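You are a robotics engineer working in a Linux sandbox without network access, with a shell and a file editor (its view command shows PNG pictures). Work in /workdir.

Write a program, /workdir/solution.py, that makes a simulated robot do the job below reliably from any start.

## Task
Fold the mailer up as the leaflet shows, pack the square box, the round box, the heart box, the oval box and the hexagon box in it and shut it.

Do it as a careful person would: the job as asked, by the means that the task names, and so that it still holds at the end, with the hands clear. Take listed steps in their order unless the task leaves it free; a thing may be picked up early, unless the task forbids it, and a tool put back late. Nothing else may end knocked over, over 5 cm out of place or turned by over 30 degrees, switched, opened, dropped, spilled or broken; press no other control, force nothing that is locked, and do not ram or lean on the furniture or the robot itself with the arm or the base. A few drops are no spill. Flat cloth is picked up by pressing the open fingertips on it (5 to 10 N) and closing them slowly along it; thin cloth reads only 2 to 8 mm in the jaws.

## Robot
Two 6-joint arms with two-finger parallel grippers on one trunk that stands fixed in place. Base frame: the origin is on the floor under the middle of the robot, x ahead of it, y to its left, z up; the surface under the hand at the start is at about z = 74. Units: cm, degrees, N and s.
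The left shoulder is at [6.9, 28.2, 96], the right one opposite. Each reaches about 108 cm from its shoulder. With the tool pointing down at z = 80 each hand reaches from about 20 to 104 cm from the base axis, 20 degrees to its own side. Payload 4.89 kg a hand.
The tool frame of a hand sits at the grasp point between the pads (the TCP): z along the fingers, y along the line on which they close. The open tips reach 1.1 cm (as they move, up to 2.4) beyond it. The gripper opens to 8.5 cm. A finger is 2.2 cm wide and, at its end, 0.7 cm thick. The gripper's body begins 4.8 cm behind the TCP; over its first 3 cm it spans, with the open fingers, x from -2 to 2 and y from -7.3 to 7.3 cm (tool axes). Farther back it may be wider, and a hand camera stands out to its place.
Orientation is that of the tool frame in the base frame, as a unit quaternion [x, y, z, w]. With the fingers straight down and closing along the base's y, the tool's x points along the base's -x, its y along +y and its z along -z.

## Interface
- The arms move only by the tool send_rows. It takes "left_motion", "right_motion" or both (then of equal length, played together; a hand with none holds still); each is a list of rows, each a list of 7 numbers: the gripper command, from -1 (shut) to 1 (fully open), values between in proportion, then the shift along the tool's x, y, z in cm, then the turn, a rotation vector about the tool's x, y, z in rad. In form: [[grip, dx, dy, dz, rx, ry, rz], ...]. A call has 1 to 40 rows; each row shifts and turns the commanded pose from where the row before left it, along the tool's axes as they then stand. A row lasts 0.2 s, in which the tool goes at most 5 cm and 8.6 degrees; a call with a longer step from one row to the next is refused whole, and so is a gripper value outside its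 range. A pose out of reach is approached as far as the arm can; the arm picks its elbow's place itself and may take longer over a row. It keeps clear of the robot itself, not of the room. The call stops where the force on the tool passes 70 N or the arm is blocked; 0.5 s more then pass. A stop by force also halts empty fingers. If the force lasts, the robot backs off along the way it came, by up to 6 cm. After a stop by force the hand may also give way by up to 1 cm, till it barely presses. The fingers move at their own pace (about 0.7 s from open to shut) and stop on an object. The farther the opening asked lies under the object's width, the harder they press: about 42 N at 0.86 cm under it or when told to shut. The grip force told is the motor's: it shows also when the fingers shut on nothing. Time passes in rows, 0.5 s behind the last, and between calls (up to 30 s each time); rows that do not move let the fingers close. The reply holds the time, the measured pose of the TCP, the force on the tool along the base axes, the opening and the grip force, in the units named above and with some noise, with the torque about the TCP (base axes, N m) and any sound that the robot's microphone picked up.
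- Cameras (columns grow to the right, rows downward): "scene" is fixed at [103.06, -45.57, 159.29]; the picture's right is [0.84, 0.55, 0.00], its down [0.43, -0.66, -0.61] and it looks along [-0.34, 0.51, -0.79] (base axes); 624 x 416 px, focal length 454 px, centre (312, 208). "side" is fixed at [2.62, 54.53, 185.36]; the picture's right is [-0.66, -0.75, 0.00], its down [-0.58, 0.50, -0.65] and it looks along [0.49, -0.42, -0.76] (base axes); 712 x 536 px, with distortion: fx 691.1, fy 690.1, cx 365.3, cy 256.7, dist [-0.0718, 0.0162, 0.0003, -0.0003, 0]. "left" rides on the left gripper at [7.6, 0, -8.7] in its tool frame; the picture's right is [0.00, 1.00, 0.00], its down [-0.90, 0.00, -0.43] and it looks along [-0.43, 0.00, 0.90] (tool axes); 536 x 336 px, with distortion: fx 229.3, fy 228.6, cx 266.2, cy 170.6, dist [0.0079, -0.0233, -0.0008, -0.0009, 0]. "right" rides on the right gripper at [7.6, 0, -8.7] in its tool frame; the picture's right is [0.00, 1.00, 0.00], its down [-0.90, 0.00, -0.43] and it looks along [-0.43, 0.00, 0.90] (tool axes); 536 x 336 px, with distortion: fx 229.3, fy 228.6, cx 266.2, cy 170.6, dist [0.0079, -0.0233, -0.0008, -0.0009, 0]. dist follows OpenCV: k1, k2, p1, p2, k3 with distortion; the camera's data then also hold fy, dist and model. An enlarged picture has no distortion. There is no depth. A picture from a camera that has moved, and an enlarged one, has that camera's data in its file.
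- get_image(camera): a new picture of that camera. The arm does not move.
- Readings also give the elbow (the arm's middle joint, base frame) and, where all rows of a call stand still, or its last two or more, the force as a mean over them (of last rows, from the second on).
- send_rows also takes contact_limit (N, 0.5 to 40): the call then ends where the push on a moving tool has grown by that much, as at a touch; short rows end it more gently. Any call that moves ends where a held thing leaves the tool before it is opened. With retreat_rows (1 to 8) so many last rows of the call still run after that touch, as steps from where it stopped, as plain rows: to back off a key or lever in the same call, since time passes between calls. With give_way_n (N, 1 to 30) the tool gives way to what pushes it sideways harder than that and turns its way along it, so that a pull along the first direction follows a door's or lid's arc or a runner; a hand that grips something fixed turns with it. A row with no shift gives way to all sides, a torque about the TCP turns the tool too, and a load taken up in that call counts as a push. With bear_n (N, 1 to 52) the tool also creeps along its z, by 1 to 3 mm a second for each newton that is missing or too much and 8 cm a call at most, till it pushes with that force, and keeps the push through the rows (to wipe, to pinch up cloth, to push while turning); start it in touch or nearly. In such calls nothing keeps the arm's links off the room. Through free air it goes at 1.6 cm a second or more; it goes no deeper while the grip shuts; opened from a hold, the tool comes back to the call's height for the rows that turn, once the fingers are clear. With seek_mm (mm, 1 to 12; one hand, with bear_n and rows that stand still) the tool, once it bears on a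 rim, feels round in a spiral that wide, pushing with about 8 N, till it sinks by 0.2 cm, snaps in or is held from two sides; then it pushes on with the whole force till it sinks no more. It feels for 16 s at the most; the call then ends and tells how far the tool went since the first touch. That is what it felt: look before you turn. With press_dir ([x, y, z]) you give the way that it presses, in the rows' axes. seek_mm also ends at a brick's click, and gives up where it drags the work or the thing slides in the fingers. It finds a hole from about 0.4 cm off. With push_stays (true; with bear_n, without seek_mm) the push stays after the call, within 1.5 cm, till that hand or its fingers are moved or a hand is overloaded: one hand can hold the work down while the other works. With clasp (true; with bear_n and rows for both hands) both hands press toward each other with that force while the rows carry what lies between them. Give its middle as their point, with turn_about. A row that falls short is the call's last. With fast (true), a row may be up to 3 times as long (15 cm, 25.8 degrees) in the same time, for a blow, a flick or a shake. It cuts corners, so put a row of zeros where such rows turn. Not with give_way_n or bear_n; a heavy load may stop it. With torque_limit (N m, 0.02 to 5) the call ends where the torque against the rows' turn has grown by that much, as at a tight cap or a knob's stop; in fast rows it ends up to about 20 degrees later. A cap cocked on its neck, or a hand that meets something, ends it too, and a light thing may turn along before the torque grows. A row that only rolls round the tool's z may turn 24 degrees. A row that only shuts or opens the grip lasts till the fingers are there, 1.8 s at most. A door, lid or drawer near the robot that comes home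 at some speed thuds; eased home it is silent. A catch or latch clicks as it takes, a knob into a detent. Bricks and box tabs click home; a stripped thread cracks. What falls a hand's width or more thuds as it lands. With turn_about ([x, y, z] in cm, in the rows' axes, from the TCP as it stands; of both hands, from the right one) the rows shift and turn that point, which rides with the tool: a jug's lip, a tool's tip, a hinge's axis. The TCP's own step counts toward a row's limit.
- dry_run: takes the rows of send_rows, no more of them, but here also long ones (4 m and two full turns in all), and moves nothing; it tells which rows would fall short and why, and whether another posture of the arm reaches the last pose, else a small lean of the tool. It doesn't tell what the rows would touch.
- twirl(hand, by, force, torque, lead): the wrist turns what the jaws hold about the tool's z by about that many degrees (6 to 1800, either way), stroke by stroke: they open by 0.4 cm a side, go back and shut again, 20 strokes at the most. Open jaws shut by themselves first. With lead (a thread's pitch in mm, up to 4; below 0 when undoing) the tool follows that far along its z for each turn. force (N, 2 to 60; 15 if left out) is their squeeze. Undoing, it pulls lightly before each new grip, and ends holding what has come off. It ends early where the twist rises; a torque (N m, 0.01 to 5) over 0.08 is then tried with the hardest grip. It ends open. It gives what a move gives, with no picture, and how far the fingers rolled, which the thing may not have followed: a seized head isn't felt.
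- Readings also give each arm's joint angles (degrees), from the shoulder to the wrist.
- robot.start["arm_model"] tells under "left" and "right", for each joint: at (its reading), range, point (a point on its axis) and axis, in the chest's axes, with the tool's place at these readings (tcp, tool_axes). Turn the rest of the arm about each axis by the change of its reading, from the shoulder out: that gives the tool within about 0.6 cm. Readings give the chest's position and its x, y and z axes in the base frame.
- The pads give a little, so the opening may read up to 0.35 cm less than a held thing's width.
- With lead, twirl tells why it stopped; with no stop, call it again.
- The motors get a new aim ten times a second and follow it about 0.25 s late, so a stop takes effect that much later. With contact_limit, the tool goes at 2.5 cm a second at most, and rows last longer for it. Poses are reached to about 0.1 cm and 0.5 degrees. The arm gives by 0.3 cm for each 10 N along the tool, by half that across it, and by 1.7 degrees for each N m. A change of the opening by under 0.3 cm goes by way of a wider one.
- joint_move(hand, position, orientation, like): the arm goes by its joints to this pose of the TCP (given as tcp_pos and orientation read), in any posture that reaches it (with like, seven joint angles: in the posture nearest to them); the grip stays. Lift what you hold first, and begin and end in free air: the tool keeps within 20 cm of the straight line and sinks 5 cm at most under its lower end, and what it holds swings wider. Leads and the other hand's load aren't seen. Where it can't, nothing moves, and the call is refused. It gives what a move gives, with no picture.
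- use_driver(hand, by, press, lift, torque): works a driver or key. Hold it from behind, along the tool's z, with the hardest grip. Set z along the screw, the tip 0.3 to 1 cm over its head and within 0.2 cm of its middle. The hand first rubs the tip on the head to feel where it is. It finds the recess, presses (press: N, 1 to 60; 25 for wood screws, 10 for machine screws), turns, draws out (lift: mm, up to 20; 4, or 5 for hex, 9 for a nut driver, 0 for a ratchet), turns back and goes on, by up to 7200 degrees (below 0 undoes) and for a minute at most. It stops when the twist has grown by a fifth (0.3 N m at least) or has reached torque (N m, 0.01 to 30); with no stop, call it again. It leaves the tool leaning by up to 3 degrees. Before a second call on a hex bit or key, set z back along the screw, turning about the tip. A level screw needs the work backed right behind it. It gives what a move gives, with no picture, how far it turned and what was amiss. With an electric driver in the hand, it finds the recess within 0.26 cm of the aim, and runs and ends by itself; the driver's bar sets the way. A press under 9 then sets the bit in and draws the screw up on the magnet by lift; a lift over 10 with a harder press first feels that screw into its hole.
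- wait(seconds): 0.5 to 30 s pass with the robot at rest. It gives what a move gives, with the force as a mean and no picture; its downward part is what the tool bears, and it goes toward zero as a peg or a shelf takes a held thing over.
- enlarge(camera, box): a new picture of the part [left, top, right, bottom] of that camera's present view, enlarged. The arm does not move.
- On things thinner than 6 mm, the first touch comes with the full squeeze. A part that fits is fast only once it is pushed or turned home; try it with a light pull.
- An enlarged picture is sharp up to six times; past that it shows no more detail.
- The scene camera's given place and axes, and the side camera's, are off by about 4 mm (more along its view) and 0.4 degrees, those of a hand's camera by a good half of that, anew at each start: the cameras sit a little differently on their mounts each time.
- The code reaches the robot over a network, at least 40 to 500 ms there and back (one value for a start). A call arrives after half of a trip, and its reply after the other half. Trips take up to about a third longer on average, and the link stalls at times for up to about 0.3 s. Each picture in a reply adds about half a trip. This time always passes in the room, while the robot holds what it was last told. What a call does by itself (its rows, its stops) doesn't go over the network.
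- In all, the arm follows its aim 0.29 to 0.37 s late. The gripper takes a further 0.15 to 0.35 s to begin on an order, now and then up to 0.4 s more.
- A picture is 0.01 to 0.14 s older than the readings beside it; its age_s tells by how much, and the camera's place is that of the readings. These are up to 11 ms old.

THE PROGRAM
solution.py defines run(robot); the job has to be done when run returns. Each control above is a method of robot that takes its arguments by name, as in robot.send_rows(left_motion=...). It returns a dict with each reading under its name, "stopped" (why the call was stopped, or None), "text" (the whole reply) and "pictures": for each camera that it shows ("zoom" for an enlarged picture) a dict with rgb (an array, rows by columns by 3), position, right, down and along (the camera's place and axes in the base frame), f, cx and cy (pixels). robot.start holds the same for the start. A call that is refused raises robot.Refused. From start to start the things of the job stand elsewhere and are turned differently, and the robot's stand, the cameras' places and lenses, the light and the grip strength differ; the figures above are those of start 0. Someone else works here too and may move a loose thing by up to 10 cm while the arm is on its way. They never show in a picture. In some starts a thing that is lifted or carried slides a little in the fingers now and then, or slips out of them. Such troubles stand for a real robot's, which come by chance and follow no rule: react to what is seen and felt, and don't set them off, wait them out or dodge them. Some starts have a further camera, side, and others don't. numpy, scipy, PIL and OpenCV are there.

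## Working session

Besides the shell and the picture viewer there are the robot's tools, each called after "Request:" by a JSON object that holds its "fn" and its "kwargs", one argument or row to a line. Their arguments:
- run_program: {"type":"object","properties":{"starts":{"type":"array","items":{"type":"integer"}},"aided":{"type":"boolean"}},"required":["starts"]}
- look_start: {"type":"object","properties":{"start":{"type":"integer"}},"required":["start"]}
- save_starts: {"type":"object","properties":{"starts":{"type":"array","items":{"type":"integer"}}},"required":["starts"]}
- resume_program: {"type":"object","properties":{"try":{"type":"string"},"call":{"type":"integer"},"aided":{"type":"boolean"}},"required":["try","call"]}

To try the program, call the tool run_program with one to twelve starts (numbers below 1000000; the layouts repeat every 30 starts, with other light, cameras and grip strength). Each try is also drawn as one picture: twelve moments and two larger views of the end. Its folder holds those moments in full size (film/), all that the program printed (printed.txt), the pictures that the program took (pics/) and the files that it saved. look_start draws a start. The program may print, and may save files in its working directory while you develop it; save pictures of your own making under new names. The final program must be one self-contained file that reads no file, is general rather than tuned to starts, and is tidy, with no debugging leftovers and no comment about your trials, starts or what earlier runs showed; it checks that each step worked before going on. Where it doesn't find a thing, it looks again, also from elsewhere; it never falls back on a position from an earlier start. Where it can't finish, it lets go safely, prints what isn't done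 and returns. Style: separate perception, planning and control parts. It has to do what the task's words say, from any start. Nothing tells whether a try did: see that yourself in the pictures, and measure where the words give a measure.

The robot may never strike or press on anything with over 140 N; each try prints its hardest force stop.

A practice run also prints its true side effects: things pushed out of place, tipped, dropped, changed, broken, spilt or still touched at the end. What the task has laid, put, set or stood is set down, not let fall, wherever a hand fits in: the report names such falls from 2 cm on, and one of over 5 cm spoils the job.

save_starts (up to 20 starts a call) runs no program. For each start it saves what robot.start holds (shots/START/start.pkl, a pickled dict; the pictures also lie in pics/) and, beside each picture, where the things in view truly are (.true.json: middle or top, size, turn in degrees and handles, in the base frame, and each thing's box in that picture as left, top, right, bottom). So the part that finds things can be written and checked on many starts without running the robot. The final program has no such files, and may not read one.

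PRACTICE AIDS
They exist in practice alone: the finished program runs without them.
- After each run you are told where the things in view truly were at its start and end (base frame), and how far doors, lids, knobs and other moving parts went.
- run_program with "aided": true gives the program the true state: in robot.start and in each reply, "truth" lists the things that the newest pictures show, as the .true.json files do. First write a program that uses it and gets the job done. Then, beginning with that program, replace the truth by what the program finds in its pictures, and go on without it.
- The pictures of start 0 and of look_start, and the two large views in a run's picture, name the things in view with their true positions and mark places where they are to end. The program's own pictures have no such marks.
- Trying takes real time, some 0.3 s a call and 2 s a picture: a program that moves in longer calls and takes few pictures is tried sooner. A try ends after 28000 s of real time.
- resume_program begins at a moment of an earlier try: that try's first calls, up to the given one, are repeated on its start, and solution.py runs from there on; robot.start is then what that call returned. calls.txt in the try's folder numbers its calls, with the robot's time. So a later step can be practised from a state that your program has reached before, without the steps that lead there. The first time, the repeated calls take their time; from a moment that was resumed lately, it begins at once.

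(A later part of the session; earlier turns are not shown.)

Request:
{"fn": "run_program", "kwargs": {
  "starts": [140,141,142,143,144,145,146,147,148,149]
}}

```text
start 140: the program ran to its end; ended at 1052 s after 370 calls; force stops 0; side effects: none; picture: runs/079_start140/film.png
truly, at the start (base frame, cm): mailer middle [75.3, 3.0, 74.1], turned -6.0 degrees; square box middle [65.0, -21.1, 75.5], turned 81.0 degrees; mailer inside top [75.3, 3.2, 74.3], turned -6.0 degrees; round box middle [84.0, 39.8, 75.5], turned -138.0 degrees; heart box middle [75.1, -23.9, 75.3], turned 112.0 degrees; oval box middle [67.6, 47.6, 75.4], turned 99.0 degrees; hexagon box middle [84.8, -29.1, 75.5], turned 17.0 degrees; mailer inner wall middle [73.7, -10.9, 74.1], turned to 0.0 degrees (shut 90.0, open 0.0); mailer wall top middle [74.0, -8.5, 74.1], turned to -0.0 degrees (shut 90.0, open 0.0); mailer lid flap middle [78.2, 29.0, 74.1], turned to 0.0 degrees (shut 90.0, open 0.0); mailer front wall middle [74.3, -6.2, 74.1], turned to -0.0 degrees (shut 90.0, open 0.0); mailer left lid wing middle [67.1, 22.2, 74.1], turned to 0.0 degrees (shut 90.0, open 0.0); mailer left front ear middle [63.1, -5.1, 74.1], turned to -0.0 degrees (shut 90.0, open 0.0); mailer lid middle [77.3, 20.8, 74.1], turned to 0.0 degrees (shut 90.0, open 0.0); mailer right front ear middle [85.4, -7.6, 74.1], turned to -0.0 degrees (shut 90.0, open 0.0); mailer left back ear middle [65.2, 13.4, 74.1], turned to 0.0 degrees (shut 90.0, open 0.0)
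truly, at the end (base frame, cm): mailer middle [68.8, -8.8, 74.1], turned 0.0 degrees; square box middle [74.1, -11.1, 75.8], turned 91.0 degrees; mailer inside top [68.8, -8.6, 74.3], turned 0.0 degrees; round box middle [63.4, -11.0, 75.8], turned -151.0 degrees; heart box middle [69.5, -5.0, 75.6], turned -137.0 degrees; oval box middle [68.7, -11.4, 75.7], turned 0.0 degrees; hexagon box middle [64.0, -6.0, 75.8], turned 90.0 degrees; mailer wall top middle [68.8, -15.7, 78.3], turned to 88.5 degrees (shut 90.0, open 0.0); mailer left front ear middle [62.2, -15.6, 76.2], turned to 89.5 degrees (shut 90.0, open 0.0); mailer front wall middle [68.8, -16.0, 76.2], turned to 89.3 degrees (shut 90.0, open 0.0); mailer inner wall middle [68.8, -15.3, 76.3], turned to 90.5 degrees (shut 90.0, open 0.0); mailer lid flap middle [68.8, -14.9, 76.0], turned to 87.2 degrees (shut 90.0, open 0.0); mailer right front ear middle [75.4, -15.7, 76.2], turned to 89.5 degrees (shut 90.0, open 0.0); mailer lid middle [68.8, -8.3, 77.9], turned to 93.0 degrees (shut 90.0, open 0.0); mailer left side middle [59.6, -8.8, 76.2], turned to 89.4 degrees (shut 90.0, open 0.0); mailer left lid wing middle [60.2, -8.5, 76.4], turned to 94.1 degrees (shut 90.0, open 0.0)
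truly, parts that move: mailer inner wall turns from 90 (shut) to 0 (open) degrees: 0 at the start, -0.1 to 122.3 on the way, 90.5 at the end; mailer wall top turns from 90 (shut) to 0 (open) degrees: -0 at the start, -0 to 95.4 on the way, 88.5 at the end; mailer lid flap turns from 90 (shut) to 0 (open) degrees: 0 at the start, -0.1 to 130.6 on the way, 87.2 at the end; mailer front wall turns from 90 (shut) to 0 (open) degrees: -0 at the start, -0.1 to 90.7 on the way, 89.3 at the end; mailer left lid wing turns from 90 (shut) to 0 (open) degrees: 0 at the start, -0.3 to 164.9 on the way, 94.1 at the end; mailer left front ear turns from 90 (shut) to 0 (open) degrees: -0 at the start, -28.1 to 143.1 on the way, 89.5 at the end; mailer lid turns from 90 (shut) to 0 (open) degrees: 0 at the start, -17.6 to 93 on the way, 93 at the end; mailer right front ear turns from 90 (shut) to 0 (open) degrees: -0 at the start, -37.4 to 137.5 on the way, 89.5 at the end

start 141: the program ran to its end; ended at 998 s after 373 calls; force stops 0; side effects: none; picture: runs/079_start141/film.png
truly, at the start (base frame, cm): mailer middle [75.5, -1.4, 74.1], turned -3.0 degrees; square box middle [65.3, -30.4, 75.5], turned 103.0 degrees; mailer inside top [75.5, -1.3, 74.3], turned -3.0 degrees; round box middle [81.4, 35.3, 75.5], turned -136.0 degrees; heart box middle [91.6, -33.0, 75.3], turned 35.0 degrees; oval box middle [88.4, 29.0, 75.4], turned -81.0 degrees; hexagon box middle [80.6, -23.4, 75.5], turned -75.0 degrees; mailer left front ear middle [63.8, -10.3, 74.1], turned to -0.0 degrees (shut 90.0, open 0.0); mailer inner wall middle [74.8, -15.4, 74.1], turned to 0.0 degrees (shut 90.0, open 0.0); mailer wall top middle [74.9, -13.0, 74.1], turned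 to -0.0 degrees (shut 90.0, open 0.0); mailer left lid wing middle [66.1, 17.2, 74.1], turned to 0.0 degrees (shut 90.0, open 0.0); mailer front wall middle [75.0, -10.7, 74.1], turned to -0.0 degrees (shut 90.0, open 0.0); mailer left back ear middle [64.7, 8.2, 74.1], turned to 0.0 degrees (shut 90.0, open 0.0); mailer left side middle [64.2, -0.9, 74.1], turned to 0.0 degrees (shut 90.0, open 0.0); mailer lid middle [76.3, 16.5, 74.1], turned to 0.0 degrees (shut 90.0, open 0.0); mailer right front ear middle [86.2, -11.3, 74.1], turned to -0.0 degrees (shut 90.0, open 0.0)
truly, at the end (base frame, cm): mailer middle [69.2, -9.2, 74.1], turned -1.0 degrees; square box middle [74.7, -11.7, 75.8], turned 89.0 degrees; mailer inside top [69.2, -9.1, 74.3], turned -1.0 degrees; round box middle [63.4, -11.4, 75.8], turned -137.0 degrees; heart box middle [71.3, -5.9, 75.6], turned 133.0 degrees; oval box middle [68.9, -12.0, 75.7], turned -3.0 degrees; hexagon box middle [64.6, -6.4, 75.8], turned 28.0 degrees; mailer wall top middle [69.0, -16.1, 78.3], turned to 89.5 degrees (shut 90.0, open 0.0); mailer left front ear middle [62.4, -15.9, 76.2], turned to 89.5 degrees (shut 90.0, open 0.0); mailer front wall middle [69.0, -16.4, 76.2], turned to 89.3 degrees (shut 90.0, open 0.0); mailer inner wall middle [69.1, -15.7, 76.2], turned to 89.5 degrees (shut 90.0, open 0.0); mailer lid flap middle [69.1, -15.3, 76.0], turned to 87.3 degrees (shut 90.0, open 0.0); mailer right front ear middle [75.6, -16.2, 76.2], turned to 89.5 degrees (shut 90.0, open 0.0); mailer lid middle [69.2, -8.7, 77.9], turned to 92.9 degrees (shut 90.0, open 0.0); mailer left side middle [60.0, -9.0, 76.2], turned to 89.4 degrees (shut 90.0, open 0.0); mailer left lid wing middle [60.6, -8.7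, 76.4], turned to 94.4 degrees (shut 90.0, open 0.0)
truly, parts that move: mailer left front ear turns from 90 (shut) to 0 (open) degrees: -0 at the start, -43.4 to 139.9 on the way, 89.5 at the end; mailer inner wall turns from 90 (shut) to 0 (open) degrees: 0 at the start, -0.1 to 122.4 on the way, 89.5 at the end; mailer wall top turns from 90 (shut) to 0 (open) degrees: -0 at the start, -0 to 95.4 on the way, 89.5 at the end; mailer left lid wing turns from 90 (shut) to 0 (open) degrees: 0 at the start, -0.3 to 165 on the way, 94.4 at the end; mailer front wall turns from 90 (shut) to 0 (open) degrees: -0 at the start, -0.1 to 90.7 on the way, 89.3 at the end; mailer left back ear turns from 90 (shut) to 0 (open) degrees: 0 at the start, -43.4 to 139.1 on the way, 84.2 at the end; mailer left side turns from 90 (shut) to 0 (open) degrees: 0 at the start, -0.8 to 150.1 on the way, 89.4 at the end; mailer lid turns from 90 (shut) to 0 (open) degrees: 0 at the start, -22.6 to 92.9 on the way, 92.9 at the end

start 142: the program ran to its end; ended at 967 s after 372 calls; force stops 0; side effects: none; picture: runs/079_start142/film.png
truly, at the start (base frame, cm): mailer middle [77.4, 1.3, 74.1], turned 5.0 degrees; square box middle [80.3, -21.0, 75.5], turned 37.0 degrees; mailer inside top [77.4, 1.5, 74.3], turned 5.0 degrees; round box middle [89.8, 33.0, 75.5], turned 50.0 degrees; heart box middle [65.4, -24.5, 75.3], turned 162.0 degrees; oval box middle [64.7, 33.8, 75.4], turned 1.0 degrees; hexagon box middle [90.6, -30.0, 75.5], turned 0.0 degrees; mailer lid flap middle [75.0, 27.4, 74.1], turned to 0.0 degrees (shut 90.0, open 0.0); mailer left lid wing middle [65.5, 18.4, 74.1], turned to 0.0 degrees (shut 90.0, open 0.0); mailer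 lid middle [75.7, 19.1, 74.1], turned to 0.0 degrees (shut 90.0, open 0.0); mailer left front ear middle [67.1, -9.1, 74.1], turned to -0.0 degrees (shut 90.0, open 0.0); mailer inner wall middle [78.7, -12.6, 74.1], turned to 0.0 degrees (shut 90.0, open 0.0); mailer wall top middle [78.5, -10.3, 74.1], turned to -0.0 degrees (shut 90.0, open 0.0); mailer right lid wing middle [85.9, 20.3, 74.1], turned to 0.0 degrees (shut 90.0, open 0.0); mailer front wall middle [78.3, -7.9, 74.1], turned to -0.0 degrees (shut 90.0, open 0.0); mailer left back ear middle [65.4, 9.4, 74.1], turned to 0.0 degrees (shut 90.0, open 0.0)
truly, at the end (base frame, cm): mailer middle [69.4, -8.5, 74.1], turned -1.0 degrees; mailer inside top [69.4, -8.3, 74.3], turned -1.0 degrees; round box middle [63.3, -10.4, 75.8], turned 50.0 degrees; heart box middle [70.4, -4.7, 75.6], turned -138.0 degrees; oval box middle [69.6, -11.0, 75.7], turned -1.0 degrees; hexagon box middle [64.9, -5.3, 75.8], turned 88.0 degrees; mailer wall top middle [69.3, -15.4, 78.2], turned to 93.7 degrees (shut 90.0, open 0.0); mailer left front ear middle [62.7, -15.2, 76.2], turned to 89.5 degrees (shut 90.0, open 0.0); mailer front wall middle [69.3, -15.7, 76.2], turned to 89.3 degrees (shut 90.0, open 0.0); mailer inner wall middle [69.3, -15.0, 76.2], turned to 85.3 degrees (shut 90.0, open 0.0); mailer lid flap middle [69.3, -14.5, 76.3], turned to 85.2 degrees (shut 90.0, open 0.0); mailer right front ear middle [75.9, -15.5, 76.2], turned to 89.5 degrees (shut 90.0, open 0.0); mailer lid middle [69.4, -7.8, 78.1], turned to 94.3 degrees (shut 90.0, open 0.0); mailer left side middle [60.3, -8.3, 76.2], turned to 89.6 degrees (shut 90.0, open 0.0); mailer left lid wing middle [60.9, -7.8, 76.6], turned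 to 94.1 degrees (shut 90.0, open 0.0); mailer right lid wing middle [78.0, -8.2, 76.6], turned to 97.0 degrees (shut 90.0, open 0.0)
truly, parts that move: mailer lid flap turns from 90 (shut) to 0 (open) degrees: 0 at the start, 0 to 129.3 on the way, 85.2 at the end; mailer left lid wing turns from 90 (shut) to 0 (open) degrees: 0 at the start, 0 to 165.4 on the way, 94.1 at the end; mailer lid turns from 90 (shut) to 0 (open) degrees: 0 at the start, -7 to 94.3 on the way, 94.3 at the end; mailer left front ear turns from 90 (shut) to 0 (open) degrees: -0 at the start, -39.6 to 145.7 on the way, 89.5 at the end; mailer inner wall turns from 90 (shut) to 0 (open) degrees: 0 at the start, -0.1 to 108.8 on the way, 85.3 at the end; mailer wall top turns from 90 (shut) to 0 (open) degrees: -0 at the start, -0 to 97.4 on the way, 93.7 at the end; mailer right lid wing turns from 90 (shut) to 0 (open) degrees: 0 at the start, 0 to 163.4 on the way, 97 at the end; mailer front wall turns from 90 (shut) to 0 (open) degrees: -0 at the start, -0 to 90.6 on the way, 89.3 at the end

start 143: the program ran to its end; ended at 999 s after 359 calls; force stops 0; side effects: none; picture: runs/079_start143/film.png
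truly, at the start (base frame, cm): mailer middle [82.7, 4.2, 74.1], turned -166.0 degrees; square box middle [76.0, -27.4, 75.5], turned 45.0 degrees; mailer inside top [82.8, 4.0, 74.3], turned -166.0 degrees; round box middle [71.5, 33.2, 75.5], turned 41.0 degrees; heart box middle [77.2, -36.5, 75.3], turned 13.0 degrees; oval box middle [90.6, 41.5, 75.4], turned 124.0 degrees; hexagon box middle [90.8, -32.0, 75.5], turned -104.0 degrees; mailer inner wall middle [79.5, 17.8, 74.1], turned to 0.0 degrees (shut 90.0, open 0.0); mailer wall top middle [80.0, 15.5, 74.1], turned to -0.0 degrees (shut 90.0, open 0.0); mailer right front ear middle [69.6, 10.7, 74.1], turned to -0.0 degrees (shut 90.0, open 0.0); mailer front wall middle [80.6, 13.2, 74.1], turned to -0.0 degrees (shut 90.0, open 0.0); mailer left front ear middle [91.4, 16.0, 74.1], turned to -0.0 degrees (shut 90.0, open 0.0); mailer right lid wing middle [77.0, -15.9, 74.1], turned to 0.0 degrees (shut 90.0, open 0.0); mailer right side middle [71.8, 1.6, 74.1], turned to 0.0 degrees (shut 90.0, open 0.0); mailer lid flap middle [88.9, -21.3, 74.1], turned to 0.0 degrees (shut 90.0, open 0.0); mailer right back ear middle [74.0, -7.3, 74.1], turned to 0.0 degrees (shut 90.0, open 0.0)
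truly, at the end (base frame, cm): mailer middle [73.8, 8.8, 74.1], turned -177.0 degrees; square box middle [79.1, 11.3, 75.8], turned 3.0 degrees; mailer inside top [73.8, 8.6, 74.3], turned -177.0 degrees; round box middle [68.1, 10.7, 75.8], turned 45.0 degrees; heart box middle [76.0, 6.2, 75.6], turned 141.0 degrees; hexagon box middle [69.0, 5.8, 75.8], turned -27.0 degrees; mailer wall top middle [73.4, 15.7, 78.3], turned to 89.3 degrees (shut 90.0, open 0.0); mailer right front ear middle [66.8, 15.3, 76.2], turned to 89.5 degrees (shut 90.0, open 0.0); mailer front wall middle [73.4, 16.0, 76.2], turned to 89.3 degrees (shut 90.0, open 0.0); mailer inner wall middle [73.4, 15.3, 76.2], turned to 89.7 degrees (shut 90.0, open 0.0); mailer lid flap middle [73.4, 14.8, 76.7], turned to 86.4 degrees (shut 90.0, open 0.0); mailer right side middle [64.6, 8.3, 76.2], turned to 89.4 degrees (shut 90.0, open 0.0); mailer right lid wing middle [65.2, 7.9, 76.7], turned to 95.0 degrees (shut 90.0, open 0.0); mailer lid middle [73.8, 8.1, 78.3], turned to 92.9 degrees (shut 90.0, open 0.0)
truly, parts that move: mailer inner wall turns from 90 (shut) to 0 (open) degrees: 0 at the start, -0.2 to 122.4 on the way, 89.7 at the end; mailer wall top turns from 90 (shut) to 0 (open) degrees: -0 at the start, -0 to 95.4 on the way, 89.3 at the end; mailer right front ear turns from 90 (shut) to 0 (open) degrees: -0 at the start, -27.9 to 140.8 on the way, 89.5 at the end; mailer front wall turns from 90 (shut) to 0 (open) degrees: -0 at the start, -0 to 90.7 on the way, 89.3 at the end; mailer left front ear turns from 90 (shut) to 0 (open) degrees: -0 at the start, -28.6 to 139 on the way, 89.5 at the end; mailer right lid wing turns from 90 (shut) to 0 (open) degrees: 0 at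 the start, 0 to 164.7 on the way, 95 at the end; mailer right side turns from 90 (shut) to 0 (open) degrees: 0 at the start, -0.1 to 146.3 on the way, 89.4 at the end; mailer lid flap turns from 90 (shut) to 0 (open) degrees: 0 at the start, 0 to 130 on the way, 86.4 at the end

start 144: the program ran to its end; ended at 918 s after 368 calls; force stops 0; side effects: none; picture: runs/079_start144/film.png
truly, at the start (base frame, cm): mailer middle [80.0, 9.6, 74.1], turned 157.0 degrees; square box middle [97.1, -14.5, 75.5], turned 110.0 degrees; mailer inside top [79.9, 9.4, 74.3], turned 157.0 degrees; round box middle [79.1, 32.6, 75.5], turned 23.0 degrees; heart box middle [77.0, -26.5, 75.3], turned -147.0 degrees; oval box middle [104.9, 28.9, 75.4], turned 7.0 degrees; hexagon box middle [99.3, -31.4, 75.5], turned 15.0 degrees; mailer right front ear middle [73.5, 22.7, 74.1], turned to -0.0 degrees (shut 90.0, open 0.0); mailer right side middle [69.7, 14.1, 74.1], turned to 0.0 degrees (shut 90.0, open 0.0); mailer right back ear middle [66.1, 5.6, 74.1], turned to 0.0 degrees (shut 90.0, open 0.0); mailer front wall middle [83.7, 18.1, 74.1], turned to -0.0 degrees (shut 90.0, open 0.0); mailer wall top middle [84.6, 20.3, 74.1], turned to -0.0 degrees (shut 90.0, open 0.0); mailer inner wall middle [85.6, 22.4, 74.1], turned to 0.0 degrees (shut 90.0, open 0.0); mailer lid flap middle [69.6, -14.4, 74.1], turned to 0.0 degrees (shut 90.0, open 0.0); mailer right lid wing middle [63.4, -3.0, 74.1], turned to 0.0 degrees (shut 90.0, open 0.0); mailer back wall middle [76.3, 1.1, 74.1], turned to -0.0 degrees (shut 90.0, open 0.0)
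truly, at the end (base frame, cm): mailer middle [73.8, 9.5, 74.1], turned -180.0 degrees; square box middle [79.3, 11.9, 75.8], turned 90.0 degrees; mailer inside top [73.8, 9.3, 74.3], turned -180.0 degrees; round box middle [68.1, 11.8, 75.8], turned 22.0 degrees; heart box middle [74.7, 5.5, 75.6], turned -43.0 degrees; oval box middle [73.7, 12.2, 75.7], turned 1.0 degrees; hexagon box middle [69.2, 6.5, 75.8], turned 91.0 degrees; mailer right front ear middle [67.1, 16.3, 76.2], turned to 89.5 degrees (shut 90.0, open 0.0); mailer wall top middle [73.7, 16.3, 78.3], turned to 89.9 degrees (shut 90.0, open 0.0); mailer front wall middle [73.7, 16.7, 76.2], turned to 89.3 degrees (shut 90.0, open 0.0); mailer inner wall middle [73.8, 15.9, 76.2], turned to 89.1 degrees (shut 90.0, open 0.0); mailer lid flap middle [73.8, 15.6, 76.0], turned to 87.1 degrees (shut 90.0, open 0.0); mailer left front ear middle [80.4, 16.4, 76.2], turned to 89.5 degrees (shut 90.0, open 0.0); mailer right side middle [64.6, 9.4, 76.2], turned to 89.4 degrees (shut 90.0, open 0.0); mailer right lid wing middle [65.2, 9.1, 76.4], turned to 94.3 degrees (shut 90.0, open 0.0); mailer lid middle [73.8, 9.0, 77.9], turned to 93.0 degrees (shut 90.0, open 0.0)
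truly, parts that move: mailer right front ear turns from 90 (shut) to 0 (open) degrees: -0 at the start, -32.9 to 138.5 on the way, 89.5 at the end; mailer right side turns from 90 (shut) to 0 (open) degrees: 0 at the start, -1.2 to 147.6 on the way, 89.4 at the end; mailer right back ear turns from 90 (shut) to 0 (open) degrees: 0 at the start, -32.9 to 142.8 on the way, 84.3 at the end; mailer front wall turns from 90 (shut) to 0 (open) degrees: -0 at the start, -0 to 91 on the way, 89.3 at the end; mailer wall top turns from 90 (shut) to 0 (open) degrees: -0 at the start, -0 to 95.5 on the way, 89.9 at the end; mailer inner wall turns from 90 (shut) to 0 (open) degrees: 0 at the start, -0.2 to 120.1 on the way, 89.1 at the end; mailer lid flap turns from 90 (shut) to 0 (open) degrees: 0 at the start, 0 to 130.3 on the way, 87.1 at the end; mailer right lid wing turns from 90 (shut) to 0 (open) degrees: 0 at the start, 0 to 165.3 on the way, 94.3 at the end
pack the square box: the square box is not in the jaws

start 145: the program ran to its end; ended at 977 s after 372 calls; force stops 0; side effects: none; picture: runs/079_start145/film.png
truly, at the start (base frame, cm): mailer middle [80.0, -6.1, 74.1], turned -3.0 degrees; square box middle [66.7, -25.0, 75.5], turned -102.0 degrees; mailer inside top [80.0, -5.9, 74.3], turned -3.0 degrees; round box middle [95.2, 22.6, 75.5], turned -13.0 degrees; heart box middle [95.0, -28.7, 75.3], turned 52.0 degrees; oval box middle [78.6, 31.9, 75.4], turned -107.0 degrees; hexagon box middle [80.1, -29.8, 75.5], turned 24.0 degrees; mailer left lid wing middle [70.6, 12.6, 74.1], turned to 0.0 degrees (shut 90.0, open 0.0); mailer left back ear middle [69.2, 3.6, 74.1], turned to 0.0 degrees (shut 90.0, open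 0.0); mailer left side middle [68.8, -5.6, 74.1], turned to 0.0 degrees (shut 90.0, open 0.0); mailer lid middle [80.8, 11.8, 74.1], turned to 0.0 degrees (shut 90.0, open 0.0); mailer inner wall middle [79.3, -20.0, 74.1], turned to 0.0 degrees (shut 90.0, open 0.0); mailer left front ear middle [68.3, -14.9, 74.1], turned to -0.0 degrees (shut 90.0, open 0.0); mailer lid flap middle [81.2, 20.1, 74.1], turned to 0.0 degrees (shut 90.0, open 0.0); mailer back wall middle [80.4, 3.1, 74.1], turned to -0.0 degrees (shut 90.0, open 0.0); mailer wall top middle [79.4, -17.7, 74.1], turned to -0.0 degrees (shut 90.0, open 0.0)
truly, at the end (base frame, cm): mailer middle [69.4, -9.1, 74.1], turned -2.0 degrees; square box middle [74.9, -11.6, 75.8], turned -92.0 degrees; mailer inside top [69.5, -8.9, 74.3], turned -2.0 degrees; round box middle [63.8, -11.5, 75.8], turned -11.0 degrees; heart box middle [71.9, -5.5, 75.6], turned 134.0 degrees; oval box middle [69.6, -11.9, 75.7], turned 178.0 degrees; hexagon box middle [64.9, -5.9, 75.8], turned 88.0 degrees; mailer wall top middle [69.3, -16.0, 78.3], turned to 90.7 degrees (shut 90.0, open 0.0); mailer left front ear middle [62.7, -15.8, 76.2], turned to 89.5 degrees (shut 90.0, open 0.0); mailer front wall middle [69.3, -16.3, 76.2], turned to 89.3 degrees (shut 90.0, open 0.0); mailer inner wall middle [69.3, -15.6, 76.2], turned to 88.3 degrees (shut 90.0, open 0.0); mailer lid flap middle [69.3, -15.2, 76.0], turned to 86.6 degrees (shut 90.0, open 0.0); mailer right front ear middle [75.8, -16.1, 76.2], turned to 89.5 degrees (shut 90.0, open 0.0); mailer lid middle [69.5, -8.6, 77.9], turned to 93.4 degrees (shut 90.0, open 0.0); mailer left side middle [60.3, -8.9, 76.2], turned to 89.4 degrees (shut 90.0,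 open 0.0); mailer left lid wing middle [60.9, -8.5, 76.4], turned to 93.9 degrees (shut 90.0, open 0.0)
truly, parts that move: mailer left lid wing turns from 90 (shut) to 0 (open) degrees: 0 at the start, 0 to 165.8 on the way, 93.9 at the end; mailer left back ear turns from 90 (shut) to 0 (open) degrees: 0 at the start, -51.1 to 137.4 on the way, 84.4 at the end; mailer left side turns from 90 (shut) to 0 (open) degrees: 0 at the start, -0.3 to 152.1 on the way, 89.4 at the end; mailer lid turns from 90 (shut) to 0 (open) degrees: 0 at the start, -24.3 to 93.4 on the way, 93.4 at the end; mailer inner wall turns from 90 (shut) to 0 (open) degrees: 0 at the start, -0.3 to 122.2 on the way, 88.3 at the end; mailer left front ear turns from 90 (shut) to 0 (open) degrees: -0 at the start, -51.1 to 139.4 on the way, 89.5 at the end; mailer lid flap turns from 90 (shut) to 0 (open) degrees: 0 at the start, -0.1 to 133.1 on the way, 86.6 at the end; mailer back wall turns from 90 (shut) to 0 (open) degrees: -0 at the start, -0.2 to 90.6 on the way, 89.3 at the end

start 146: the program ran to its end; ended at 1020 s after 414 calls; force stops 0; side effects: none; picture: runs/079_start146/film.png
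truly, at the start (base frame, cm): mailer middle [76.3, -12.7, 74.1], turned -20.0 degrees; square box middle [71.3, -33.0, 75.5], turned 9.0 degrees; mailer inside top [76.4, -12.6, 74.3], turned -20.0 degrees; round box middle [79.2, 21.2, 75.5], turned 47.0 degrees; heart box middle [82.2, -34.9, 75.3], turned 22.0 degrees; oval box middle [95.3, 22.0, 75.4], turned 152.0 degrees; hexagon box middle [92.4, -30.9, 75.5], turned 54.0 degrees; mailer left lid wing middle [72.8, 7.9, 74.1], turned to 0.0 degrees (shut 90.0, open 0.0); mailer left back ear middle [68.9, -0.3, 74.1], turned to 0.0 degrees (shut 90.0, open 0.0); mailer inner wall middle [71.6, -25.9, 74.1], turned to 0.0 degrees (shut 90.0, open 0.0); mailer left front ear middle [62.6, -17.8, 74.1], turned to -0.0 degrees (shut 90.0, open 0.0); mailer wall top middle [72.4, -23.7, 74.1], turned to -0.0 degrees (shut 90.0, open 0.0); mailer front wall middle [73.2, -21.4, 74.1], turned to -0.0 degrees (shut 90.0, open 0.0); mailer left side middle [65.8, -9.0, 74.1], turned to 0.0 degrees (shut 90.0, open 0.0); mailer lid middle [82.3, 4.2, 74.1], turned to 0.0 degrees (shut 90.0, open 0.0); mailer lid flap middle [85.1, 12.0, 74.1], turned to 0.0 degrees (shut 90.0, open 0.0)
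truly, at the end (base frame, cm): mailer middle [68.6, -9.2, 74.1], turned -1.0 degrees; square box middle [74.0, -11.7, 75.8], turned -1.0 degrees; mailer inside top [68.6, -9.1, 74.3], turned -1.0 degrees; round box middle [62.8, -11.6, 75.8], turned 59.0 degrees; heart box middle [70.8, -5.7, 75.6], turned 134.0 degrees; oval box middle [68.3, -11.9, 75.7], turned -180.0 degrees; hexagon box middle [63.9, -6.4, 75.8], turned 148.0 degrees; mailer wall top middle [68.4, -16.1, 78.2], turned to 92.1 degrees (shut 90.0, open 0.0); mailer left front ear middle [61.8, -15.9, 76.2], turned to 89.5 degrees (shut 90.0, open 0.0); mailer front wall middle [68.4, -16.4, 76.2], turned to 89.3 degrees (shut 90.0, open 0.0); mailer inner wall middle [68.4, -15.7, 76.2], turned to 86.9 degrees (shut 90.0, open 0.0); mailer lid flap middle [68.5, -15.2, 76.5], turned to 85.8 degrees (shut 90.0, open 0.0); mailer right front ear middle [75.0, -16.2, 76.2], turned to 89.5 degrees (shut 90.0, open 0.0); mailer lid middle [68.6, -8.5, 78.2], turned to 93.5 degrees (shut 90.0, open 0.0); mailer left side middle [59.4, -9.0, 76.2], turned to 89.5 degrees (shut 90.0, open 0.0); mailer left lid wing middle [60.0, -8.6, 76.7], turned to 93.7 degrees (shut 90.0, open 0.0)
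truly, parts that move: mailer left lid wing turns from 90 (shut) to 0 (open) degrees: 0 at the start, -0.3 to 166.5 on the way, 93.7 at the end; mailer left back ear turns from 90 (shut) to 0 (open) degrees: 0 at the start, -27.9 to 139.6 on the way, 82.9 at the end; mailer inner wall turns from 90 (shut) to 0 (open) degrees: 0 at the start, -0.4 to 123.4 on the way, 86.9 at the end; mailer left front ear turns from 90 (shut) to 0 (open) degrees: -0 at the start, -27.9 to 140.2 on the way, 89.5 at the end; mailer wall top turns from 90 (shut) to 0 (open) degrees: -0 at the start, -0 to 95.4 on the way, 92.1 at the end; mailer front wall turns from 90 (shut) to 0 (open) degrees: -0 at the start, -0.1 to 90.7 on the way, 89.3 at the end; mailer left side turns from 90 (shut) to 0 (open) degrees: 0 at the start, -1.4 to 146.5 on the way, 89.5 at the end; mailer lid turns from 90 (shut) to 0 (open) degrees: 0 at the start, -14 to 93.5 on the way, 93.5 at the end
raise the sides: the round box is not in the jaws

start 147: the program ran to its end; ended at 988 s after 393 calls; force stops 0; side effects: none; picture: runs/079_start147/film.png
truly, at the start (base frame, cm): mailer middle [81.1, -6.4, 74.1], turned 0.0 degrees; square box middle [73.6, -33.3, 75.5], turned 23.0 degrees; mailer inside top [81.1, -6.2, 74.3], turned 0.0 degrees; round box middle [92.9, 29.2, 75.5], turned -178.0 degrees; heart box middle [85.3, -40.7, 75.3], turned 73.0 degrees; oval box middle [67.3, 27.4, 75.4], turned -159.0 degrees; hexagon box middle [91.7, -29.5, 75.5], turned -127.0 degrees; mailer left lid wing middle [70.8, 11.8, 74.1], turned to 0.0 degrees (shut 90.0, open 0.0); mailer left back ear middle [69.9, 2.7, 74.1], turned to 0.0 degrees (shut 90.0, open 0.0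); mailer left front ear middle [70.0, -15.8, 74.1], turned to -0.0 degrees (shut 90.0, open 0.0); mailer lid flap middle [81.0, 19.8, 74.1], turned to 0.0 degrees (shut 90.0, open 0.0); mailer lid middle [81.1, 11.5, 74.1], turned to 0.0 degrees (shut 90.0, open 0.0); mailer left side middle [69.9, -6.4, 74.1], turned to 0.0 degrees (shut 90.0, open 0.0); mailer inner wall middle [81.2, -20.3, 74.1], turned to 0.0 degrees (shut 90.0, open 0.0); mailer wall top middle [81.2, -18.0, 74.1], turned to -0.0 degrees (shut 90.0, open 0.0); mailer back wall middle [81.1, 2.8, 74.1], turned to -0.0 degrees (shut 90.0, open 0.0)
truly, at the end (base frame, cm): mailer middle [68.7, -9.2, 74.1], turned -1.0 degrees; square box middle [74.1, -11.7, 75.8], turned -1.0 degrees; mailer inside top [68.7, -9.1, 74.3], turned -1.0 degrees; round box middle [63.1, -11.5, 75.8], turned -176.0 degrees; heart box middle [70.9, -5.6, 75.6], turned 132.0 degrees; oval box middle [68.5, -11.8, 75.7], turned 179.0 degrees; hexagon box middle [64.0, -6.0, 75.8], turned -32.0 degrees; mailer wall top middle [68.6, -16.1, 78.2], turned to 90.7 degrees (shut 90.0, open 0.0); mailer left front ear middle [62.0, -16.0, 76.2], turned to 89.5 degrees (shut 90.0, open 0.0); mailer front wall middle [68.6, -16.4, 76.2], turned to 89.3 degrees (shut 90.0, open 0.0); mailer inner wall middle [68.6, -15.7, 76.2], turned to 88.3 degrees (shut 90.0, open 0.0); mailer lid flap middle [68.6, -15.3, 76.0], turned to 87.1 degrees (shut 90.0, open 0.0); mailer right front ear middle [75.2, -16.2, 76.2], turned to 89.5 degrees (shut 90.0, open 0.0); mailer lid middle [68.7, -8.7, 77.9], turned to 93.0 degrees (shut 90.0, open 0.0); mailer left side middle [59.5, -9.1, 76.2], turned to 89.4 degrees (shut 90.0, open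 0.0); mailer left lid wing middle [60.1, -8.8, 76.4], turned to 94.2 degrees (shut 90.0, open 0.0)
truly, parts that move: mailer left lid wing turns from 90 (shut) to 0 (open) degrees: 0 at the start, -0.2 to 165 on the way, 94.2 at the end; mailer left back ear turns from 90 (shut) to 0 (open) degrees: 0 at the start, -34.8 to 138.8 on the way, 84.1 at the end; mailer left front ear turns from 90 (shut) to 0 (open) degrees: -0 at the start, -34.9 to 139 on the way, 89.5 at the end; mailer lid flap turns from 90 (shut) to 0 (open) degrees: 0 at the start, 0 to 128 on the way, 87.1 at the end; mailer lid turns from 90 (shut) to 0 (open) degrees: 0 at the start, -20.4 to 93 on the way, 93 at the end; mailer left side turns from 90 (shut) to 0 (open) degrees: 0 at the start, -1.2 to 148 on the way, 89.4 at the end; mailer inner wall turns from 90 (shut) to 0 (open) degrees: 0 at the start, -0.2 to 110.5 on the way, 88.3 at the end; mailer wall top turns from 90 (shut) to 0 (open) degrees: -0 at the start, -0 to 95.4 on the way, 90.7 at the end
pack the square box: stopped in row 14 (right hand): the held thing left the tool; the commanded pose is now the measured one
pack the round box: stopped in row 11 (left hand): the held thing left the tool; the commanded pose is now the measured one

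start 148: the program ran to its end; ended at 981 s after 354 calls; force stops 0; side effects: none; picture: runs/079_start148/film.png
truly, at the start (base frame, cm): mailer middle [76.3, -9.1, 74.1], turned -3.0 degrees; square box middle [94.3, -28.0, 75.5], turned 176.0 degrees; mailer inside top [76.3, -9.0, 74.3], turned -3.0 degrees; round box middle [74.5, 26.4, 75.5], turned -62.0 degrees; heart box middle [66.6, -35.6, 75.3], turned -25.0 degrees; oval box middle [85.4, 27.7, 75.4], turned -170.0 degrees; hexagon box middle [75.6, -40.0, 75.5], turned -43.0 degrees; mailer lid flap middle [77.7, 17.0, 74.1], turned to 0.0 degrees (shut 90.0, open 0.0); mailer left lid wing middle [67.0, 9.6, 74.1], turned to 0.0 degrees (shut 90.0, open 0.0); mailer lid middle [77.2, 8.8, 74.1], turned to 0.0 degrees (shut 90.0, open 0.0); mailer left back ear middle [65.6, 0.6, 74.1], turned to 0.0 degrees (shut 90.0, open 0.0); mailer right lid wing middle [87.5, 8.5, 74.1], turned to 0.0 degrees (shut 90.0, open 0.0); mailer back wall middle [76.8, 0.1, 74.1], turned to -0.0 degrees (shut 90.0, open 0.0); mailer left front ear middle [64.6, -17.9, 74.1], turned to -0.0 degrees (shut 90.0, open 0.0); mailer inner wall middle [75.5, -23.1, 74.1], turned to 0.0 degrees (shut 90.0, open 0.0); mailer wall top middle [75.6, -20.7, 74.1], turned to -0.0 degrees (shut 90.0, open 0.0)
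truly, at the end (base frame, cm): mailer middle [68.7, -9.5, 74.1], turned -2.0 degrees; square box middle [73.9, -11.9, 75.8], turned 178.0 degrees; mailer inside top [68.7, -9.3, 74.3], turned -2.0 degrees; round box middle [63.0, -11.5, 75.8], turned -64.0 degrees; heart box middle [71.0, -6.8, 75.6], turned 37.0 degrees; oval box middle [68.7, -12.1, 75.7], turned -180.0 degrees; hexagon box middle [63.8, -6.3, 75.8], turned 29.0 degrees; mailer wall top middle [68.4, -16.3, 78.3], turned to 88.9 degrees (shut 90.0, open 0.0); mailer left front ear middle [61.8, -16.1, 76.2], turned to 89.5 degrees (shut 90.0, open 0.0); mailer front wall middle [68.4, -16.6, 76.2], turned to 89.3 degrees (shut 90.0, open 0.0); mailer inner wall middle [68.5, -15.9, 76.3], turned to 90.1 degrees (shut 90.0, open 0.0); mailer lid flap middle [68.5, -15.5, 76.7], turned to 86.5 degrees (shut 90.0, open 0.0); mailer right front ear middle [75.0, -16.5, 76.2], turned to 89.5 degrees (shut 90.0, open 0.0); mailer lid middle [68.7, -8.7, 78.3], turned to 92.8 degrees (shut 90.0, open 0.0); mailer left side middle [59.5, -9.2, 76.2], turned to 89.4 degrees (shut 90.0, open 0.0); mailer left lid wing middle [60.1, -8.7, 76.7], turned to 94.7 degrees (shut 90.0, open 0.0)
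truly, parts that move: mailer lid flap turns from 90 (shut) to 0 (open) degrees: 0 at the start, 0 to 129.1 on the way, 86.5 at the end; mailer left lid wing turns from 90 (shut) to 0 (open) degrees: 0 at the start, 0 to 166.2 on the way, 94.7 at the end; mailer lid turns from 90 (shut) to 0 (open) degrees: 0 at the start, -14.5 to 92.8 on the way, 92.8 at the end; mailer left back ear turns from 90 (shut) to 0 (open) degrees: 0 at the start, -38.5 to 137.1 on the way, 83.4 at the end; mailer right lid wing turns from 90 (shut) to 0 (open) degrees: 0 at the start, 0 to 162.5 on the way, 96.4 at the end; mailer back wall turns from 90 (shut) to 0 (open) degrees: -0 at the start, -0.2 to 90.7 on the way, 86.9 at the end; mailer left front ear turns from 90 (shut) to 0 (open) degrees: -0 at the start, -38.5 to 139.2 on the way, 89.5 at the end; mailer inner wall turns from 90 (shut) to 0 (open) degrees: 0 at the start, -0.1 to 124.2 on the way, 90.1 at the end

start 149: the program ran to its end; ended at 1044 s after 370 calls; force stops 0; side effects: none; picture: runs/079_start149/film.png
truly, at the start (base frame, cm): mailer middle [83.6, 0.7, 74.1], turned 3.0 degrees; square box middle [74.9, -22.3, 75.5], turned -126.0 degrees; mailer inside top [83.6, 0.9, 74.3], turned 3.0 degrees; round box middle [88.3, 36.7, 75.5], turned -89.0 degrees; heart box middle [90.7, -29.6, 75.3], turned -87.0 degrees; oval box middle [72.0, 35.1, 75.4], turned -30.0 degrees; hexagon box middle [89.6, -19.3, 75.5], turned 37.0 degrees; mailer left lid wing middle [72.4, 18.3, 74.1], turned to 0.0 degrees (shut 90.0, open 0.0); mailer lid flap middle [82.2, 26.9, 74.1], turned to 0.0 degrees (shut 90.0, open 0.0); mailer lid middle [82.6, 18.6, 74.1], turned to 0.0 degrees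 (shut 90.0, open 0.0); mailer left back ear middle [71.9, 9.2, 74.1], turned to 0.0 degrees (shut 90.0, open 0.0); mailer back wall middle [83.1, 9.9, 74.1], turned to -0.0 degrees (shut 90.0, open 0.0); mailer right lid wing middle [92.8, 19.4, 74.1], turned to 0.0 degrees (shut 90.0, open 0.0); mailer left side middle [72.4, 0.1, 74.1], turned to 0.0 degrees (shut 90.0, open 0.0); mailer right back ear middle [94.3, 10.5, 74.1], turned to 0.0 degrees (shut 90.0, open 0.0); mailer left front ear middle [72.9, -9.3, 74.1], turned to -0.0 degrees (shut 90.0, open 0.0)
truly, at the end (base frame, cm): mailer middle [74.0, -9.1, 74.1], turned 0.0 degrees; square box middle [79.4, -11.4, 75.8], turned -90.0 degrees; mailer inside top [74.0, -8.9, 74.3], turned 0.0 degrees; round box middle [68.6, -11.2, 75.8], turned -92.0 degrees; heart box middle [76.1, -6.2, 75.6], turned 40.0 degrees; oval box middle [73.9, -11.6, 75.7], turned 0.0 degrees; hexagon box middle [69.2, -6.1, 75.8], turned 90.0 degrees; mailer left front ear middle [67.4, -15.9, 76.2], turned to 89.5 degrees (shut 90.0, open 0.0); mailer wall top middle [74.0, -15.9, 78.2], turned to 90.8 degrees (shut 90.0, open 0.0); mailer front wall middle [74.0, -16.3, 76.2], turned to 89.3 degrees (shut 90.0, open 0.0); mailer inner wall middle [74.0, -15.6, 76.2], turned to 88.2 degrees (shut 90.0, open 0.0); mailer lid flap middle [74.0, -15.1, 76.7], turned to 86.5 degrees (shut 90.0, open 0.0); mailer right front ear middle [80.5, -16.0, 76.2], turned to 89.5 degrees (shut 90.0, open 0.0); mailer left side middle [64.8, -9.1, 76.2], turned to 89.4 degrees (shut 90.0, open 0.0); mailer left lid wing middle [65.4, -8.6, 76.8], turned to 93.3 degrees (shut 90.0, open 0.0); mailer lid middle [74.0, -8.4, 78.3], turned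 to 92.8 degrees (shut 90.0, open 0.0)
truly, parts that move: mailer left lid wing turns from 90 (shut) to 0 (open) degrees: 0 at the start, 0 to 163.9 on the way, 93.3 at the end; mailer lid flap turns from 90 (shut) to 0 (open) degrees: 0 at the start, 0 to 131.2 on the way, 86.5 at the end; mailer lid turns from 90 (shut) to 0 (open) degrees: 0 at the start, -22.4 to 92.8 on the way, 92.8 at the end; mailer left back ear turns from 90 (shut) to 0 (open) degrees: 0 at the start, -32.4 to 138.5 on the way, 84.2 at the end; mailer back wall turns from 90 (shut) to 0 (open) degrees: -0 at the start, -0.2 to 90.6 on the way, 86.9 at the end; mailer right lid wing turns from 90 (shut) to 0 (open) degrees: 0 at the start, 0 to 162.8 on the way, 96.9 at the end; mailer left side turns from 90 (shut) to 0 (open) degrees: 0 at the start, -0.5 to 147.5 on the way, 89.4 at the end; mailer right back ear turns from 90 (shut) to 0 (open) degrees: 0 at the start, -45.1 to 137.3 on the way, 86.8 at the end
```

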